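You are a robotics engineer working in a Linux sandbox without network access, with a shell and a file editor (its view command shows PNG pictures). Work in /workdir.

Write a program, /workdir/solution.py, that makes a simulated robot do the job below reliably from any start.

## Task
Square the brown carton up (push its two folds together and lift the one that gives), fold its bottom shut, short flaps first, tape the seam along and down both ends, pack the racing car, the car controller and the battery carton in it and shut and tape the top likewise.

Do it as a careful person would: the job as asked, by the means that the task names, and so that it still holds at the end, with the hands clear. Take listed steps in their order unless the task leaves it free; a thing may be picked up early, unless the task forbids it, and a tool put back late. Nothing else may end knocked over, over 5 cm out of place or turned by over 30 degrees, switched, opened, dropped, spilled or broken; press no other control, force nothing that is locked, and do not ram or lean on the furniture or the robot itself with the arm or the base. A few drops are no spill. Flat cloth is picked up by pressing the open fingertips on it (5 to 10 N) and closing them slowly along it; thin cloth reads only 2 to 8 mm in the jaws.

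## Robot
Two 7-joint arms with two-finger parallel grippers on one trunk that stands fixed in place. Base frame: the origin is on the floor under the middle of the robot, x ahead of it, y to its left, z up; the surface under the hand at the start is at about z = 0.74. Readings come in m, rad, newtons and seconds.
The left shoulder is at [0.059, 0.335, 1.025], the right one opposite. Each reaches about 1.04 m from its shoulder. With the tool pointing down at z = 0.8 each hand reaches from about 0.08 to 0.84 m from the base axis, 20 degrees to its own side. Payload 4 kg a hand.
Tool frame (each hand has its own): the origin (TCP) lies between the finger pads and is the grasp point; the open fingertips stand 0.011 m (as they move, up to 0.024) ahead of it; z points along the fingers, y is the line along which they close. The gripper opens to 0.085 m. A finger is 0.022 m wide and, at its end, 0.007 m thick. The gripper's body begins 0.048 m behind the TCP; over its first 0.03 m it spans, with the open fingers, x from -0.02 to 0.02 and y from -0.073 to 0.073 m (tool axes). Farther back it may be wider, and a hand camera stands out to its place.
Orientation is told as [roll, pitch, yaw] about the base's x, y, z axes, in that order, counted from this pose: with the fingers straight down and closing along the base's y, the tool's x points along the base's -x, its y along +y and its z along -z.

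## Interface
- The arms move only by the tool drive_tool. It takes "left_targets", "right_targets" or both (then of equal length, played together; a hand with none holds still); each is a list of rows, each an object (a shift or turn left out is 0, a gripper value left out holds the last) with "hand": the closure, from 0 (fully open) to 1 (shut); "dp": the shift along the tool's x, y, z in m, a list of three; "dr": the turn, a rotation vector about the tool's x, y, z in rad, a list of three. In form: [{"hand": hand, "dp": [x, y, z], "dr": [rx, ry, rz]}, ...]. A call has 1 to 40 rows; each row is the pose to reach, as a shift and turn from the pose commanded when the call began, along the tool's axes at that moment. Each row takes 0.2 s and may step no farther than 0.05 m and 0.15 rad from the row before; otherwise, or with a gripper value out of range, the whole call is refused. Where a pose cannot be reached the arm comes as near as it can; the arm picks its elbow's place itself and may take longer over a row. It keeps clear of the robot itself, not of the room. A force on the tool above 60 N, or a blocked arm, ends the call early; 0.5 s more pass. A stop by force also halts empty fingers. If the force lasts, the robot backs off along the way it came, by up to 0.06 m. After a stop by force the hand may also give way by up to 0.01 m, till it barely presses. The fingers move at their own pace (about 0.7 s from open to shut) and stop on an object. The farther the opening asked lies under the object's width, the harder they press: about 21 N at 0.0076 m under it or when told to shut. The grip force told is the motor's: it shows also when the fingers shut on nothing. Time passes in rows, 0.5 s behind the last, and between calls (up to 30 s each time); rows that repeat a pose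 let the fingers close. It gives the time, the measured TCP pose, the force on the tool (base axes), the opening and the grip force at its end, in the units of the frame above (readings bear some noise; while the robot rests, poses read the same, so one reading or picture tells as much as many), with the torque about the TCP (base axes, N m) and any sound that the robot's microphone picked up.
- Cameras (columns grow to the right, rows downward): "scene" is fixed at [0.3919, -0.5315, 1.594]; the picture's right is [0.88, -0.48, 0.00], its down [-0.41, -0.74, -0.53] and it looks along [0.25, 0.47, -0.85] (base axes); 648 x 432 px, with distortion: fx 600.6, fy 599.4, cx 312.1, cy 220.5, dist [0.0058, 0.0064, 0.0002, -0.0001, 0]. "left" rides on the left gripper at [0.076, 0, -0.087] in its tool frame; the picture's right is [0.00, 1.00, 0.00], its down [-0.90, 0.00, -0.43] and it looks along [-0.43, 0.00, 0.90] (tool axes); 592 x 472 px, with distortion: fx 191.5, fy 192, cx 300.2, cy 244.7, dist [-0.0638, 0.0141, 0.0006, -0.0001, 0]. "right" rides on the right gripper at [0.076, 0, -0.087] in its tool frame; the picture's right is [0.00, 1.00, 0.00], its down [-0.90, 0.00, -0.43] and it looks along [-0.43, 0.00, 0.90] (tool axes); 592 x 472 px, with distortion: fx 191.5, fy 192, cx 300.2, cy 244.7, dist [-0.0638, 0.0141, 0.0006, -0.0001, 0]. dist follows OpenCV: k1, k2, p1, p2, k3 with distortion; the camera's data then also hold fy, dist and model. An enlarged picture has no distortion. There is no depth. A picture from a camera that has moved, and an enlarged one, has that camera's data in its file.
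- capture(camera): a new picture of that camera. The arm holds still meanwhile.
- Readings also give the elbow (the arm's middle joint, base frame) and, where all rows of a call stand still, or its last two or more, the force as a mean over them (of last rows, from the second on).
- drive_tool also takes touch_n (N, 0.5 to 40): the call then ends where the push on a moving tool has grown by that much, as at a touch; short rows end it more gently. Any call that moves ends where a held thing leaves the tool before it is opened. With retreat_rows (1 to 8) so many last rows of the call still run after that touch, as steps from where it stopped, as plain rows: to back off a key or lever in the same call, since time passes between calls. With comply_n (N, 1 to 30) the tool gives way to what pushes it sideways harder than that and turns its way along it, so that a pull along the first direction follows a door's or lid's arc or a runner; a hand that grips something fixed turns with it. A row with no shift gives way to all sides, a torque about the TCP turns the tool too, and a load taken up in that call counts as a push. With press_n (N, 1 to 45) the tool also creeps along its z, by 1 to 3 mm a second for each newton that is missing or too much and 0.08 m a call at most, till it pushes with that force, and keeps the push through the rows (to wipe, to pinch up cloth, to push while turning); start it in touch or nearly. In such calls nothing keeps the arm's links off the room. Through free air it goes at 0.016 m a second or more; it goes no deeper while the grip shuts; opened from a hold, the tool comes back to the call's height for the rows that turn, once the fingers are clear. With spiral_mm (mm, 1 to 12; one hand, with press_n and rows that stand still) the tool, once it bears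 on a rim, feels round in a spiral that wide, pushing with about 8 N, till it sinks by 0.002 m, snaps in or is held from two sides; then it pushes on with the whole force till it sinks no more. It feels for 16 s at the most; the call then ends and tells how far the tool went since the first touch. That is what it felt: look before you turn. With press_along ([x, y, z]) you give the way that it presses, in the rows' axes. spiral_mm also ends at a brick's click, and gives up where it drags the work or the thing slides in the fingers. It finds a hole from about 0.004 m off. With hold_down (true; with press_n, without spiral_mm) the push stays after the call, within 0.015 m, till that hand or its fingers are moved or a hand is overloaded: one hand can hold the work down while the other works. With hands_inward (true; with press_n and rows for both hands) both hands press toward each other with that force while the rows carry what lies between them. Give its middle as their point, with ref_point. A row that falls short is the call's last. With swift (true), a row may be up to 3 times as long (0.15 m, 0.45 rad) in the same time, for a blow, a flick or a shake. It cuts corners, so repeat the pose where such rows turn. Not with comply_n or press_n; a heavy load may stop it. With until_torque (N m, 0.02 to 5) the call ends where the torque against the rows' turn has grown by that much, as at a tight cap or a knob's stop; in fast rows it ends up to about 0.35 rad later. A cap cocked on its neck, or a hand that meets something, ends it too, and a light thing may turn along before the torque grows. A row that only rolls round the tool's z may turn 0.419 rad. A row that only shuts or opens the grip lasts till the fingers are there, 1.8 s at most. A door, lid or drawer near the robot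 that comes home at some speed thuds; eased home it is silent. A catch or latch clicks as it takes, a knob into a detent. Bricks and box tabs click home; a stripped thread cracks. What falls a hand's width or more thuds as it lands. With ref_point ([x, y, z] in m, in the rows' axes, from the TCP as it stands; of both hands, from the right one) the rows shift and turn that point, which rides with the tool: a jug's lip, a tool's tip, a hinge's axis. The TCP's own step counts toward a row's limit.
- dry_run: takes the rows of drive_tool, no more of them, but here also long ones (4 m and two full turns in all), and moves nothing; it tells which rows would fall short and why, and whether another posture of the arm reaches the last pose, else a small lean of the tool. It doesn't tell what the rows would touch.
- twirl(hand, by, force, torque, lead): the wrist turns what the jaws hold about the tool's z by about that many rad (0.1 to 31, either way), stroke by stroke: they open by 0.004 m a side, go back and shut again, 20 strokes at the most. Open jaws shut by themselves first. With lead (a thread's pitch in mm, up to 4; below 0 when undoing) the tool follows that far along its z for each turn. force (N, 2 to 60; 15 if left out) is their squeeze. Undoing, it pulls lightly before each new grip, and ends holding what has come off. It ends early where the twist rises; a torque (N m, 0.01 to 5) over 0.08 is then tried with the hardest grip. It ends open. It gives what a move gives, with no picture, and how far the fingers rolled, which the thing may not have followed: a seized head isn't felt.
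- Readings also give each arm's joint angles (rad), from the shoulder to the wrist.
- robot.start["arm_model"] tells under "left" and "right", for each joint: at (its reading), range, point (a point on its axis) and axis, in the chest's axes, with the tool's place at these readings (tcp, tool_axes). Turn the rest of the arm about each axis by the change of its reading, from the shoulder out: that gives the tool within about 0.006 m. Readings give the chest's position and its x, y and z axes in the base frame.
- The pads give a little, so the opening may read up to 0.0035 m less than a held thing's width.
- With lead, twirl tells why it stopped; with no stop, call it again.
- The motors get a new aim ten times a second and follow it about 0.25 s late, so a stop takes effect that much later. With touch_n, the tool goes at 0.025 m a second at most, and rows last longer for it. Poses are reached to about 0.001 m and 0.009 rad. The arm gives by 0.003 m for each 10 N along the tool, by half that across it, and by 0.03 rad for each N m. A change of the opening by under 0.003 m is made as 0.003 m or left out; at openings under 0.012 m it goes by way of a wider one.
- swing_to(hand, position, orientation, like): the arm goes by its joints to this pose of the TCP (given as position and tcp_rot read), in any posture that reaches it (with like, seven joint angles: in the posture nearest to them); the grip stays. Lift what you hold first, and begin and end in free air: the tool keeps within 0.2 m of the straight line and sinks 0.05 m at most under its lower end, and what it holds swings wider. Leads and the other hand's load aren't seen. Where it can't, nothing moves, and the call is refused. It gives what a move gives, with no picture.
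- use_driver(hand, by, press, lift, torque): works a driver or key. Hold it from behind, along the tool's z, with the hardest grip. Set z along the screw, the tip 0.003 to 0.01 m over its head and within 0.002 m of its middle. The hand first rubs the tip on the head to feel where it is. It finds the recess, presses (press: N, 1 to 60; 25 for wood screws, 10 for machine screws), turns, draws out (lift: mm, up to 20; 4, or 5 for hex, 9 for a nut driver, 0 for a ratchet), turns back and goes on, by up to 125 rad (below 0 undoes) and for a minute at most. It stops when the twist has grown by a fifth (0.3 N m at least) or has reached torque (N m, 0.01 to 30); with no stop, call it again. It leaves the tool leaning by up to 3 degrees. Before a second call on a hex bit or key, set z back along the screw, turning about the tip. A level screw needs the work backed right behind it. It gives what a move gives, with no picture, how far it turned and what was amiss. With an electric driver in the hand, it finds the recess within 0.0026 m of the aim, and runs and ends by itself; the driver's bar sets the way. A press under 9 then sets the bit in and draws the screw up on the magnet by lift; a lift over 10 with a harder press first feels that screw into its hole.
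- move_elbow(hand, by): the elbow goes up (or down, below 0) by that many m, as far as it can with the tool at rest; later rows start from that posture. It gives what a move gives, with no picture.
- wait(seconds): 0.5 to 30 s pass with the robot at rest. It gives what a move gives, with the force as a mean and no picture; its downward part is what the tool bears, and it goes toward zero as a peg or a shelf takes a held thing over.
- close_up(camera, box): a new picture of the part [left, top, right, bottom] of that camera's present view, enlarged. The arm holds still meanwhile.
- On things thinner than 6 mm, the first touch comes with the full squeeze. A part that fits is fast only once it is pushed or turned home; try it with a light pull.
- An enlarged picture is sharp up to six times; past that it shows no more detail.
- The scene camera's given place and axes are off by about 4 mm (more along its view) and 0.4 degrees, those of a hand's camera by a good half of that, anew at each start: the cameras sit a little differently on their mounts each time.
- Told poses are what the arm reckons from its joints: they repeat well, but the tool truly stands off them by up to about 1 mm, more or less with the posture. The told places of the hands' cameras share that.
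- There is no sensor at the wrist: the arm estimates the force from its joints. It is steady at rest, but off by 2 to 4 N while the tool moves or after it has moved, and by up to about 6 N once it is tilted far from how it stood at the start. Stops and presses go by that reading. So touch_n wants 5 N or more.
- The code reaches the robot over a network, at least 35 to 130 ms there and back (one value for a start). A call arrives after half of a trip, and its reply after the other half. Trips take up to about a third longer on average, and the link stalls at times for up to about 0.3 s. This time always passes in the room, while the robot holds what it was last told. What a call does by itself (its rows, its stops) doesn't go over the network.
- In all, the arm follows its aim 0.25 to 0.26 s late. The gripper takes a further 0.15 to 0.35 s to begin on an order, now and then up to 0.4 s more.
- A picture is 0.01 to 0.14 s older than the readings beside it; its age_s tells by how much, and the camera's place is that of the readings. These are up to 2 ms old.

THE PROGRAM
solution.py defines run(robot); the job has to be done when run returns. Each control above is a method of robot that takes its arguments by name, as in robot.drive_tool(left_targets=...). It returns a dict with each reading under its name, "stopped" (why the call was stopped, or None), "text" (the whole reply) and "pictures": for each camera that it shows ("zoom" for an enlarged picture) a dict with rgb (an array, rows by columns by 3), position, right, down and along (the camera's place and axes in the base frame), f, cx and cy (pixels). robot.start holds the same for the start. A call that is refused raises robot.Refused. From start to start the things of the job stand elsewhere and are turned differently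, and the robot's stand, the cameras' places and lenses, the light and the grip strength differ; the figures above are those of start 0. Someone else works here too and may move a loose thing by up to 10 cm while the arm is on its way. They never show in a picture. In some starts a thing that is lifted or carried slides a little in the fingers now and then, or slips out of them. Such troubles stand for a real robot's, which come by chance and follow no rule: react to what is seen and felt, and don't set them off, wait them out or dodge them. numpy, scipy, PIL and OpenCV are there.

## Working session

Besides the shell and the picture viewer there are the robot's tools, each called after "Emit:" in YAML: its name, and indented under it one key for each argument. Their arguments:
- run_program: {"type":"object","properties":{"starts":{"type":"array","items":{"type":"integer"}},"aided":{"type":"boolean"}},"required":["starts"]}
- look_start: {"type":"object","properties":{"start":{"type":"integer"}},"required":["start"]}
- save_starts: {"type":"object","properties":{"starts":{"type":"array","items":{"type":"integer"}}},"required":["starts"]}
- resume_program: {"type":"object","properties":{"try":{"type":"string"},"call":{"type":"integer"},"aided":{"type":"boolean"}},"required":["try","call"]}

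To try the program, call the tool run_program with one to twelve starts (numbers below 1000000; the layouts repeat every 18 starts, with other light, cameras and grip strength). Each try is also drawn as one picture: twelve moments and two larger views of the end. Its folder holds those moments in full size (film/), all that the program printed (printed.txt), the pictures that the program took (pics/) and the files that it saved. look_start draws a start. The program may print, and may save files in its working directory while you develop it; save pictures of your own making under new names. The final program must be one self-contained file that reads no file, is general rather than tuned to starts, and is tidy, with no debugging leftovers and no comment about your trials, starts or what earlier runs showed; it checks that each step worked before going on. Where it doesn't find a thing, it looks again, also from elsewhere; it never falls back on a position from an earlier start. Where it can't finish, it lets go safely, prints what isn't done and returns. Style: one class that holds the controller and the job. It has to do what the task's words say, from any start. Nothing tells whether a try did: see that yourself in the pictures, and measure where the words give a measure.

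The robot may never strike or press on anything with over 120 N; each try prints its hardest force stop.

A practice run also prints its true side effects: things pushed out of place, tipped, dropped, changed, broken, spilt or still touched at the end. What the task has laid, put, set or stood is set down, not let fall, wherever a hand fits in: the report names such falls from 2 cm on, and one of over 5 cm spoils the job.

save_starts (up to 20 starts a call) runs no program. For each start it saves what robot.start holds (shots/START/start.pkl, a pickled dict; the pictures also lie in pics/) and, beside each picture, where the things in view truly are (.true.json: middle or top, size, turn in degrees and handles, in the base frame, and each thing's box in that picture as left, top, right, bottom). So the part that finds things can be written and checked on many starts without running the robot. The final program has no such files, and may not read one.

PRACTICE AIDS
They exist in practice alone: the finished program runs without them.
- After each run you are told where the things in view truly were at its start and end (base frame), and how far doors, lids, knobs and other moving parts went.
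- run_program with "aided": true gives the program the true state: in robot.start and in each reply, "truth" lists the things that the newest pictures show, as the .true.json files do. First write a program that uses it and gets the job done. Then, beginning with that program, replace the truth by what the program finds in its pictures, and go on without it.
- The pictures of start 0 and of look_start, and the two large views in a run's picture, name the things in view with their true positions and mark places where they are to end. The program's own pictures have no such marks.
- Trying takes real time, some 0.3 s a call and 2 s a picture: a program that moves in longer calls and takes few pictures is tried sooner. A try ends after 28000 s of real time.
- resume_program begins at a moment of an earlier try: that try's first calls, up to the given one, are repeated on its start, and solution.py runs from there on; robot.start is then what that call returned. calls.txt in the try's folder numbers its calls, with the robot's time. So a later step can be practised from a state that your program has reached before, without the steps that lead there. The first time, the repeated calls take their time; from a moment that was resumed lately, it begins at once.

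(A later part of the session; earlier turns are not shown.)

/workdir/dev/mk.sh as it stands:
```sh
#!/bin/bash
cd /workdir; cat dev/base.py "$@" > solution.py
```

View /workdir/tmp/m.png

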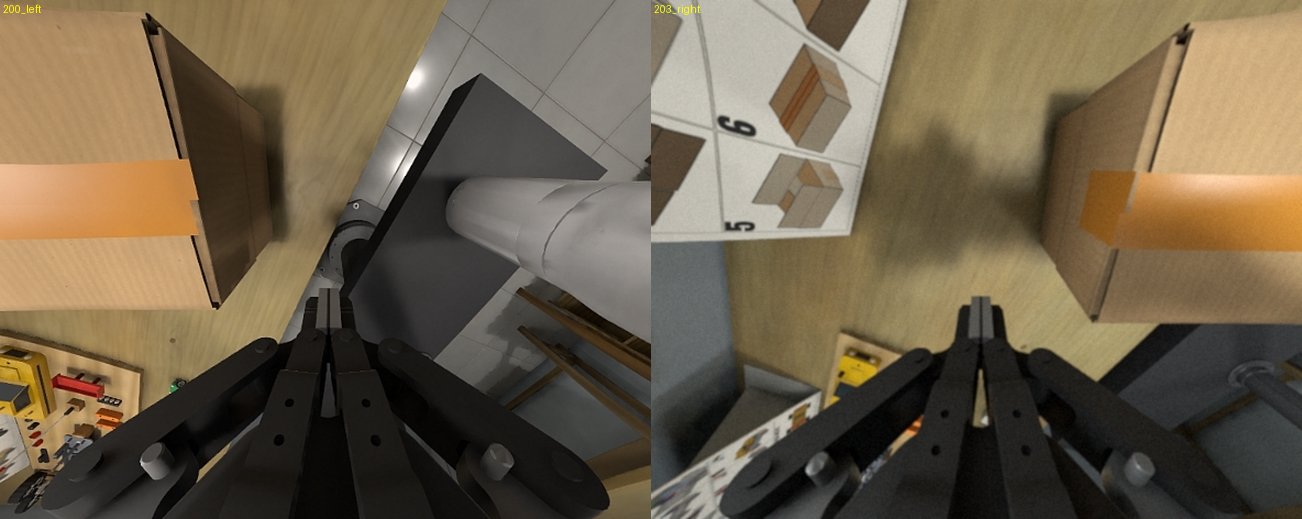

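```bash
cd /workdir && wc -l src/*.py && cat src/a_head.py src/e_tape.py
```

```text
  128 src/a_head.py
  195 src/b_arms.py
   41 src/c_sight.py
  197 src/d_carton.py
   56 src/dev.py
  108 src/e_tape.py
   72 src/f_goods.py
   46 src/fake.py
   63 src/g_job.py
    6 src/x1.py
  912 total
"""Make up a carton, pack it and tape it shut with a two-armed robot.

Lengths are in metres and angles in degrees. A pose is (position, axes). The carton's own
axes are s (along the seam, away from the robot), l (to the left of that) and z (up).
"""
import math
import re
from functools import partial

import cv2
import numpy as np
from scipy.optimize import least_squares
from scipy.spatial.transform import Rotation

X, Y, Z = np.eye(3)
HANDS = ("left", "right")
TABLE = 0.74

# Gripper and arm
JAWS = 0.0853                   # full opening
FINGER = (0.011, 0.007)         # half width and thickness of a fingertip
WRIST = 0.3095                  # from the TCP back to the wrist
REACH = 0.70                    # from shoulder to wrist, with some to spare
CAMERA = np.array([0.076, 0.0, -0.087])

# Carton, from crease to crease
LONG, SHORT, DEEP, FLAP, BOARD = 0.24, 0.17, 0.101, 0.085, 0.0035
END = (LONG + BOARD) / 2                        # from its middle to the outside of an end wall
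ON_FLAPS = TABLE + FLAP + DEEP / 2 + 0.0005     # height of the walls' middle, standing on open flaps
ON_BOTTOM = TABLE + DEEP / 2 + 0.002            # ... and on the taped bottom

# Where both arms can do the work: x, y and the heading of the carton's length
FLAT_PLACE = (0.47, -0.20, 90.0)
WORK_PLACE = (0.47, -0.17, 23.0)
PARKING = [(0.375, y) for y in (0.31, 0.40, 0.49, 0.58, 0.22)]
GUN_STAND = (0.63, -0.53, 10.0)

# Goods: length, width, height, height of the fingertips on them, place (s, l) in the carton
GOODS = {
    "racing car": dict(size=(0.122, 0.055, 0.036), tips=0.008, slot=(0.040, 0.004)),
    "car controller": dict(size=(0.104, 0.038, 0.032), tips=0.006, slot=(-0.021, 0.010)),
    "battery carton": dict(size=(0.060, 0.032, 0.053), tips=0.014, slot=(-0.069, 0.0)),
}

# Tape gun, lying on its side plate: x from handle to head, z up, origin in its middle
GUN_GRIP = np.array([-0.040, -0.0175, -0.003])
GUN_HEEL = np.array([0.1415, -0.062, -0.029])
GUN_ROLLER = np.array([0.1415, -0.050, 0.0])
GUN_HUB = np.array([0.037, 0.0095, 0.029])
ROLLER_RADIUS = 0.012
GUN_SLANT = 16.0                # the pads hold more twist when they lie aslant on the handle


def sin(angle):
    return math.sin(math.radians(angle))


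def cos(angle):
    return math.cos(math.radians(angle))


def wrap(angle, period=360.0):
    return (angle + period / 2) % period - period / 2


def unit(v):
    return np.asarray(v, float) / np.linalg.norm(v)


def heading(angle):
    return np.array([cos(angle), sin(angle), 0.0])


def bearing(v):
    return math.degrees(math.atan2(v[1], v[0]))


def spin(axis, angle):
    return Rotation.from_rotvec(np.asarray(axis, float) * math.radians(angle)).as_matrix()


def axes(z, x):
    """Tool axes with the fingers along z and the camera on the side of x."""
    z = unit(z)
    x = unit(x - z * (x @ z))
    return np.column_stack([x, np.cross(z, x), z])


def leaning(toward, angle, camera):
    """Tool axes with the fingers down and the wrist leaning toward a level direction."""
    return axes(-cos(angle) * Z - sin(angle) * toward, camera)


def shifted(pose, by):
    return pose[0] + by, pose[1]


def tip_length(opening):
    """How far the fingertips stand ahead of the TCP."""
    return 0.0242 - 0.057 * (1 - math.sqrt(1 - ((opening / 2 - 0.0045) / 0.057) ** 2))


def fingertip(point, tool, push, opening=0.0, finger=0):
    """The pose in which a fingertip touches a point of a surface that it pushes along push.

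    With finger = +1 or -1 only the finger on that side of the tool's y axis counts.
    """
    side = np.clip(6 * push @ tool, -1, 1)
    if finger:
        across = finger * (opening + FINGER[1]) / 2 + side[1] * FINGER[1] / 2
    else:
        across = side[1] * (opening / 2 + FINGER[1])
    return point - tool @ np.array([side[0] * FINGER[0], across, tip_length(opening)]), tool


class Packer:
    """The controller of both arms and the job that they do."""

    def __init__(self, robot):
        self.robot = robot
        self.state = robot.start
        self.aim = {hand: self.pose(hand) for hand in HANDS}     # what the robot was last told
        self.goal = dict(self.aim)                               # what the job wants held
        self.sounds = []
        self.arms = {hand: self.arm_model(hand) for hand in HANDS}
        self.goods = {}
        self.gun_home = None
        self.gun_in_hand = None

    # ------------------------------------------------------------------ taping

    def holding_gun(self, point, gun_axes, part):
        """The right hand's pose that puts a part of the gun at a point."""
        origin, turn = self.gun_in_hand
        tool = gun_axes @ turn.T
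        return point - tool @ (origin + turn @ part), tool

    def gun_roll(self, place):
        """Poses that slide the gun from a place to its stand and tip it up on the way.

        Its head rests on the table meanwhile, since the pads can't hold it out level.
        """
        heel = np.array([place[0], place[1], TABLE - GUN_HEEL[2]]) + spin(Z, place[2]) @ GUN_HEEL
        stand = np.array([GUN_STAND[0], GUN_STAND[1], TABLE])
        poses = []
        for share in np.linspace(0, 1, 21):
            turn = spin(Z, place[2] + share * wrap(GUN_STAND[2] - place[2]))
            tipped = spin(X, np.interp(share, [0, 0.3, 1], [0, 8, 60]))
            poses.append(self.holding_gun(heel + share * (stand - heel), turn @ tipped, GUN_HEEL))
        return poses

    def take_gun(self, place):
        turn = (np.diag([1.0, -1.0, -1.0]) @ spin(Y, GUN_SLANT)).T
        self.gun_in_hand = (-turn @ GUN_GRIP, turn)
        path = self.gun_roll(place)
        self.reach(right=shifted(path[0], 0.1 * Z), jaws={"right": 0.055})
        self.go(right=shifted(path[0], 0.05 * Z))
        self.go(right=path[0], step=0.012)
        self.grip("right", 0)
        self.go(right=[shifted(pose, 0.0005 * Z) for pose in path], carrying=True)
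        self.lift("right", 0.05, step=0.02, carrying=True)

    def return_gun(self):
        path = self.gun_roll(self.gun_home)[::-1]
        self.reach(right=shifted(path[0], 0.05 * Z), carrying=True)
        self.go(right=path[0], step=0.012)
        self.go(right=path)
        self.grip("right", 0.055)
        self.lift("right", 0.15)

    def gun_at(self, seam, along, rise, angle, across=0.0):
        """The pose with the roller's axis at a point of a seam and the handle at an angle above level."""
        top, s, l = seam
        head, back = cos(angle) * s - sin(angle) * Z, sin(angle) * s + cos(angle) * Z
        gun_axes = np.column_stack([head, back, np.cross(head, back)])
        return self.holding_gun(top + along * s + rise * Z + across * l, gun_axes, GUN_ROLLER)

    def tape_far_wall(self, seam):
        """Tack the tape low on the far wall and roll it up and over the edge."""
        gun, wall = partial(self.gun_at, seam), END + ROLLER_RADIUS
        self.reach(right=gun(wall - 0.02, 0.03, 60, -0.15), carrying=True)
        self.go(right=[gun(wall + 0.012, 0.02, 70), gun(wall + 0.012, -0.066, 80), gun(wall + 0.008, -0.066, 90)], carrying=True)
        self.check_gun()
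        self.go(right=gun(wall - 0.011, -0.066, 90), step=0.006)
        self.note("pressed")
        self.go(right=gun(wall - 0.013, -0.002, 90), step=0.005)
        self.note("wall")
        self.go(right=[gun(END + (ROLLER_RADIUS - press) * cos(angle), (ROLLER_RADIUS - press) * sin(angle), 90)
                       for angle, press in ((0, 0.011), (20, 0.007), (40, 0.003), (60, 0.002), (90, 0.003))])
        self.note("corner")

    def tape_top(self, seam):
        """Roll the tape along the seam. The left hand changes to behind the gun on the way."""
        gun, (top, s, l) = partial(self.gun_at, seam), seam
        self.go(right=gun(0.04, ROLLER_RADIUS - 0.003, 82), step=0.008)
        self.note("top")
        self.leave_flaps(l)
        self.go(right=[gun(0.04 - 0.125 * k, ROLLER_RADIUS - 0.003 - 0.004 * k, 82 - 40 * k) for k in np.linspace(0, 1, 16)])
        self.note("top2")
        behind = fingertip(top + 0.06 * s + 0.02 * l, axes(-Z, -s), -Z, 0.05)
        self.go(left=[shifted(behind, 0.05 * Z + 0.15 * l), shifted(behind, 0.03 * Z)], jaws={"left": 0.05})
        self.go(left=shifted(behind, -0.010 * Z), step=0.01)
        self.go(right=[gun(-0.085 - (END - 0.085) * k, ROLLER_RADIUS - 0.007, 42 - 14 * k) for k in np.linspace(0, 1, 7)])
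        self.note("edge")

    def leave_flaps(self, l):
        self.go([shifted(self.goal["left"], 0.04 * Z), shifted(self.goal["left"], 0.07 * Z + 0.19 * l)], jaws={"left": 0.06})

    def tape_near_wall(self, seam):
        """Roll the tape down the near wall and tip the blade onto it there.

        The roller goes round the edge at a distance, or it would wedge itself on top.
        """
        gun, wall = partial(self.gun_at, seam), -END - ROLLER_RADIUS
        self.go(right=[gun(wall + 0.004, 0.010, 26), gun(wall - 0.005, 0.006, 24), gun(wall - 0.005, -0.007, 22)], step=0.005)
        self.note("round")
        self.go(right=gun(wall + 0.006, -0.007, 22), step=0.004)
        self.note("in")
        self.go(right=gun(wall + 0.008, -0.056, 22), step=0.005)
        self.note("down")
        self.go(right=gun(wall + 0.003, -0.056, 46))
        for angle in (50, 53, 56, 59):
            self.go(right=gun(wall + 0.003, -0.056, angle))
            self.note("cut%d" % angle)
            if "snap" in self.state["text"]:
                break
        self.go(right=gun(wall - 0.025, -0.05, angle), step=0.01)
        self.leave_flaps(seam[2])
        self.go(right=[gun(wall - 0.02, 0.03, 60), gun(-0.05, 0.04, 50, -0.16)], carrying=True)
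        self.note("off")

    def tape_seam(self, place, height):
        seam = self.frame(place, height + (DEEP + BOARD) / 2)
        self.tape_far_wall(seam)
        self.tape_top(seam)
        self.tape_near_wall(seam)
```

```bash
cd /workdir && cat src/b_arms.py src/dev.py src/x1.py src/mk.sh src/set8.txt
```

```text
    # ------------------------------------------------------------------ readings and arm model

    def pose(self, hand):
        turn = Rotation.from_euler("xyz", self.state[hand + "_tcp_rot"]).as_matrix()
        return np.array(self.state[hand + "_position"]), turn @ np.diag([-1.0, 1.0, -1.0])

    def force(self, hand):
        return np.array(self.state[hand + "_wrist_force"])

    def opening(self, hand):
        return self.state[hand + "_grip_width"]

    def joints(self, hand):
        return np.array(self.state[hand + "_joint angles"])

    def arm_model(self, hand):
        model = self.state["arm_model"][hand]
        chest, turn = np.array(self.state["chest position"]), np.array(self.state["chest axes"]).T
        axis = np.array([turn @ unit(a) for a in model["axis"]])
        tool = Rotation.from_matrix(turn @ np.array(model["tool_axes"]).T).as_matrix()
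        return dict(at=np.array(model["at"]), range=np.array(model["range"]), axis=axis, tool=tool,
                    point=np.array(model["point"]) @ turn.T + chest, tcp=turn @ model["tcp"] + chest)

    def forward(self, hand, joints):
        """The tool's pose, and a point on each joint's axis with its direction."""
        arm = self.arms[hand]
        turns = Rotation.from_rotvec(arm["axis"] * (joints - arm["at"])[:, None]).as_matrix()
        turn, shift, points, directions = np.eye(3), np.zeros(3), [], []
        for point, axis, own in zip(arm["point"], arm["axis"], turns):
            points.append(turn @ point + shift)
            directions.append(turn @ axis)
            shift = shift + turn @ (point - own @ point)
            turn = turn @ own
        return turn @ arm["tcp"] + shift, turn @ arm["tool"], np.array(points), np.array(directions)

    def inverse(self, hand, pose, joints):
        """Joint angles near the given ones for a pose, and by how much they miss it."""
        low, high = (self.arms[hand]["range"] + [0.04, -0.04]).T
        for count in range(30):
            position, tool, points, directions = self.forward(hand, joints)
            pull = -0.3 * (count < 2) * np.eye(7)[2] * joints   # keeps the elbow up
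            error = np.r_[pose[0] - position, 0.3 * Rotation.from_matrix(pose[1] @ tool.T).as_rotvec()]
            miss = np.linalg.norm(error)
            if miss < 3e-4:
                break
            jacobian = np.vstack([np.cross(directions, position - points).T, 0.3 * directions.T])
            for _ in range(2):
                damped = jacobian @ jacobian.T + (1e-4 + 0.02 * miss ** 2) * np.eye(6)
                change = pull + jacobian.T @ np.linalg.solve(damped, error - jacobian @ pull)
                jacobian[:, ((joints <= low) & (change < 0)) | ((joints >= high) & (change > 0))] = 0
            joints = np.clip(joints + change * 0.5 / max(0.5, np.abs(change).max()), low, high)
        return joints, miss

    def shortfall(self, hand, poses, joints=None):
        """The worst miss along a row of poses, and the joint angles at its end."""
        joints, worst = self.joints(hand) if joints is None else joints, 0.0
        for pose in poses:
            joints, miss = self.inverse(hand, pose, joints)
            worst = max(worst, miss)
        return worst, joints

    def wrist_distance(self, hand, pose):
        return np.linalg.norm(pose[0] - WRIST * pose[1][:, 2] - self.arms[hand]["point"][1])

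    def within_reach(self, hand, place, camera, least=0.0):
        """The pose place(tool axes) with the wrist leaning to its shoulder as far as reach asks."""
        toward = unit((self.arms[hand]["point"][1] - place(axes(-Z, camera))[0]) * [1, 1, 0])
        for angle in np.arange(least, 46, 3):
            pose = place(leaning(toward, angle, camera))
            if self.wrist_distance(hand, pose) < REACH:
                break
        return pose

    # ------------------------------------------------------------------ moving

    @staticmethod
    def between(start, end, share):
        turn = Rotation.from_matrix(start[1].T @ end[1]).as_rotvec()
        return start[0] + share * (end[0] - start[0]), start[1] @ Rotation.from_rotvec(share * turn).as_matrix()

    @staticmethod
    def rows_needed(start, end, step, turn=0.135):
        angle = Rotation.from_matrix(start[1].T @ end[1]).magnitude()
        return max(1, math.ceil(np.linalg.norm(end[0] - start[0]) / step), math.ceil(angle / turn))

    def move(self, left=None, right=None, step=0.04, jaws=None, carrying=False, **options):
        """Drive through poses (one or a list for each hand) and return why it ended early, or None.

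        jaws gives openings by hand. A hand without poses keeps its goal, and with it its push.
        The robot also stops when open fingers leave what they pressed on; only with carrying
        does that mean a loss.
        """
        paths = {hand: path if isinstance(path, list) else [self.goal[hand] if path is None else path]
                 for hand, path in zip(HANDS, (left, right))}
        ways = [{hand: path[min(i, len(path) - 1)] for hand, path in paths.items()}
                for i in range(max(map(len, paths.values())))]
        while ways:
            rows, last = [], self.aim
            for way in ways:
                count = max(self.rows_needed(last[hand], way[hand], step) for hand in HANDS)
                rows += [{hand: self.between(last[hand], way[hand], (k + 1) / count) for hand in HANDS}
                         for k in range(count)]
                last = way
            stop = self.drive(rows[:40], jaws or {}, options)
            done = 40
            if stop:
                if carrying or "held thing" not in stop:
                    self.goal = dict(self.aim)
                    return stop
                done = min(int(re.search(r"row (\d+)", stop).group(1)), len(rows) - 1)
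            ways = rows[done:]
        self.goal = dict(self.aim)
        return None

    def drive(self, rows, jaws, options):
        targets = {}
        for hand in HANDS:
            position, tool = self.aim[hand]
            grip = {"hand": float(np.clip(1 - jaws[hand] / JAWS, 0, 1))} if hand in jaws else {}
            own = [dict(grip, dp=(tool.T @ (row[hand][0] - position)).round(6).tolist(),
                        dr=Rotation.from_matrix(tool.T @ row[hand][1]).as_rotvec().round(6).tolist())
                   for row in rows]
            if grip or any(any(row["dp"] + row["dr"]) for row in own):
                targets[hand + "_targets"] = own
        if not targets:
            return None
        self.state = self.robot.drive_tool(**targets, **options)
        lines = self.state["text"].split("\n")
        self.sounds += [line for line in lines if line.startswith("heard")]
        stop = self.state["stopped"] or next((line for line in lines if "out of reach" in line), None)
        self.aim = {hand: self.pose(hand) for hand in HANDS} if stop else rows[-1]
        return stop

    def go(self, left=None, right=None, **options):
        """A move that has to get to its end."""
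        stop = self.move(left, right, **options)
        if stop:
            raise RuntimeError("a move ended early: " + stop)

    def wait(self, seconds):
        self.state = self.robot.wait(seconds=seconds)

    def grip(self, hand, opening):
        self.go(jaws={hand: opening})

    def lift(self, hand, by, **options):
        self.go(**{hand: shifted(self.goal[hand], by * Z)}, **options)

    @staticmethod
    def sweep(start, end, count=None, long_way=False):
        """Poses that swing the fingers the shortest way and roll about them the short or long way."""
        axis = np.cross(start[1][:, 2], end[1][:, 2])
        swing = math.degrees(math.atan2(np.linalg.norm(axis), start[1][:, 2] @ end[1][:, 2]))
        axis = axis / max(np.linalg.norm(axis), 1e-9)
        roll = bearing(((spin(axis, swing) @ start[1]).T @ end[1])[:, 0])
        roll -= math.copysign(360, roll) * long_way
        count = count or 1 + int(max(np.linalg.norm(end[0] - start[0]) / 0.039, math.hypot(swing, roll) / 7.5))
        return [(start[0] + share * (end[0] - start[0]), spin(axis, swing * share) @ start[1] @ spin(Z, roll * share))
                for share in np.arange(1, count + 1) / count]

    def route(self, hand, end, start=None, joints=None):
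        """Cost, roll direction and last joint angles of the better way to a pose."""
        start, choices = start or self.goal[hand], []
        for long_way in (False, True):
            count = len(self.sweep(start, end, None, long_way)) // 4 + 1
            miss, last = self.shortfall(hand, self.sweep(start, end, count, long_way), joints)
            choices.append((100 * max(miss - 0.001, 0) + max(abs(last[6]) - 2.7, 0) + 0.02 * long_way, long_way, last))
            if choices[0][0] < 0.02:
                break
        return min(choices, key=lambda choice: choice[0])

    def travel(self, left=None, right=None, **options):
        """Go through free air, rolling each wrist the way that its joint allows."""
        ends = {hand: end for hand, end in zip(HANDS, (left, right)) if end is not None}
        long_way = {hand: self.route(hand, end)[1] for hand, end in ends.items()}
        count = max(len(self.sweep(self.goal[hand], end, None, long_way[hand])) for hand, end in ends.items())
        return self.move(**{hand: self.sweep(self.goal[hand], end, count, long_way[hand])
                            for hand, end in ends.items()}, **options)

    def reach(self, left=None, right=None, **options):
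        """A travel that has to get to its end."""
        stop = self.travel(left, right, **options)
        if stop:
            raise RuntimeError("a move ended early: " + stop)

    def aside(self, hand):
        """The pose in which a hand waits clear of the work."""
        if hand == "left":
            return np.array([0.40, 0.22, 1.08]), axes(-Z, heading(330))
        return np.array([0.46, -0.48, 1.08]), axes(-Z, heading(0))

    def view(self, hand, eye, camera):
        """The pose that puts a hand's camera at eye, on the side of the given direction."""
        return self.within_reach(hand, lambda tool: (eye - tool @ CAMERA, tool), camera)


import pickle,traceback
np.set_printoptions(precision=1, suppress=True, linewidth=170)
class Dev(Packer):
    log=[]; moves=[]
    def picture(s,cam):
        r=s.robot.capture(camera=cam); t=r.get('truth') or []; s.T={x['name']:x for x in (t['things'] if isinstance(t,dict) else t)}
        s.all=dict(getattr(s,'all',{}),**s.T); pic=r['pictures'][cam]
        s.log.append(dict(cam=cam,pic=pic,truth=s.T,t=s.state['t'],tag=getattr(s,'tag',''),pose={h:s.pose(h) for h in HANDS},w={h:s.opening(h) for h in HANDS})); return pic
    def note(s,tag):
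        print('  ',tag,'t%.0f'%s.state['t'],'L',s.force('left'),'R',s.force('right'),'w %.1f %.1f'%(s.opening('left')*1e3,s.opening('right')*1e3),' '.join(x[7:] for x in s.sounds[getattr(s,'ns',0):])); s.ns=len(s.sounds)
    def st(s,tag,cams=('scene','left','right')):
        s.all={}
        for c in cams: s.picture(c); s.log[-1]['tag']='st '+tag
        try: p='%.4f %.4f %.1f'%s.true_carton('x',WORK_PLACE)+' w%.0f z%.4f'%(s.th,s.cz)
        except KeyError: p='?'
        print('  #',tag,'t%.1f'%s.state['t'],p,' '.join('%s%s=%.0f'%(n.split()[2][0],n.split()[3][0],t['now']) for n,t in sorted(s.all.items()) if 'flap' in n and abs(t['now'])>1.5),'L',s.force('left'),'R',s.force('right'))
    def drive(s,rows,jaws,options):
        stop=Packer.drive(s,rows,jaws,options)
        s.moves.append(dict(t=s.state['t'],rows=rows,q={h:s.joints(h) for h in HANDS},F={h:s.force(h) for h in HANDS},pose={h:s.pose(h) for h in HANDS},w={h:s.opening(h) for h in HANDS},stop=stop,text=s.state['text'],where=[(f.name,f.lineno) for f in traceback.extract_stack() if f.name in vars(Packer) and f.name not in ('drive','move','go','reach','travel','lift','grip')][-1:]))
        if stop: print('  STOP t%.1f'%s.state['t'],stop[:150 if 'held' not in stop else 45])
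        return stop
    def xy(s,n): t=s.all[n]; return (t['centre'][0],t['centre'][1],t['yaw'])
    def see_all(s,pics):
        s.goods={n:s.xy(n) for n in GOODS}; s.gun_seen=s.xy('red tape gun'); s.carton_seen=s.true_carton('flat',None)
    def see_good(s,n,pic): s.log[-1]['tag']=n; return s.xy(n)
    def see_gun(s,pic): s.log[-1]['tag']='gun'; p=s.xy('red tape gun'); print('gun',p); return p
    def check_gun(s):
        s.picture('right'); s.log[-1]['tag']='inhand'; g=s.T.get('red tape gun'); p,R=s.pose('right')
        c=R.T@(np.array(g['centre'])-p); o,G=s.gun_in_hand
        u=unit(R.T@(np.array(g['centre'])-g['handles'][0])); print('   inhand',(c-o)*1e3,'beta %.1f'%math.degrees(math.atan2(u[2],u[0])))
    def true_carton(s,shape,guess):
        T=s.all; t=T['brown carton back wall']; A=np.array
        if shape=='flat':
            ax=t['axis']; d=unit([ax[1],-ax[0],0]); c=A(t['pivot'])+0.205*d; return (c[0],c[1],bearing(d))
        a=unit(t['axis']); P=A(t['pivot']); v=A(t['centre'])-P
        d=Rotation.from_rotvec(a*0.00175/0.12).as_matrix()@unit(v-a*(v@a)); th=180-t['now']
        u=-cos(th)*d+sin(th)*np.cross(d,a); C=P+0.12*d-0.085*u; s.th=th; s.cz=C[2]
        return (C[0],C[1],guess[2]+wrap(bearing(d)-guess[2],180))
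    def see_carton(s,shape,guess,pics):
        for k in range(len(pics)): s.log[-1-k]['tag']=shape
        p=s.true_carton(shape,guess)
        print(shape,'t%.0f'%s.state['t'],'%.4f %.4f %.1f'%p,'wall %.0f z %.4f'%(s.th,s.cz) if shape!='flat' else '',' '.join('%s%s=%.0f'%(n.split()[2][0],n.split()[3][0],t['now']) for n,t in sorted(s.all.items()) if 'flap' in n and abs(t['now'])>1.5))
        return p
def run(robot):
    s=Dev(robot)
    try:
        for k,v in SET.items(): setattr(s,k,v)
        for i,f in list(enumerate(s.steps()))[FIRST:LAST]:
            print('step',i,'t%.1f'%s.state['t']); f()
    except RuntimeError as e:
        print('FAIL',e,[(f.name,f.lineno) for f in traceback.extract_tb(e.__traceback__)][2:-1],s.joints('left'),s.joints('right')); s.picture('scene')
    finally:
        for e in s.log: e['pic']=dict(e['pic'],rgb=cv2.imencode('.png',e['pic']['rgb'])[1])
        pickle.dump(s.log,open('log.pkl','wb')); pickle.dump(s.moves,open('moves.pkl','wb'))
def run(robot):
    s=Dev(robot); s.place=(0.4679,-0.1722,25.5); s.gun_home=(0.538,-0.478,-14.0)
    turn=(np.diag([1.0,-1.0,-1.0])@spin(Y,GUN_SLANT)).T; s.gun_in_hand=(-turn@GUN_GRIP,turn)
    try:
        s.tape_near_wall(s.frame(s.place,ON_FLAPS+(DEEP+BOARD)/2)); s.return_gun(); s.check_tape(ON_FLAPS)
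    finally: pickle.dump(s.moves,open('moves.pkl','wb'))
#!/bin/bash
# mk.sh FIRST LAST 'SET dict'  -> dev build
cd /workdir; cat src/[a-g]_*.py src/dev.py > solution.py; echo "FIRST,LAST,SET=${1:-0},${2:-99},${3:-dict()}" >> solution.py
goods={'racing car':(0.375,0.31,0),'car controller':(0.375,0.40,180),'battery carton':(0.375,0.49,180)},gun_seen=(0.533,-0.475,-12),carton_seen=(0.47,-0.2,88)
```

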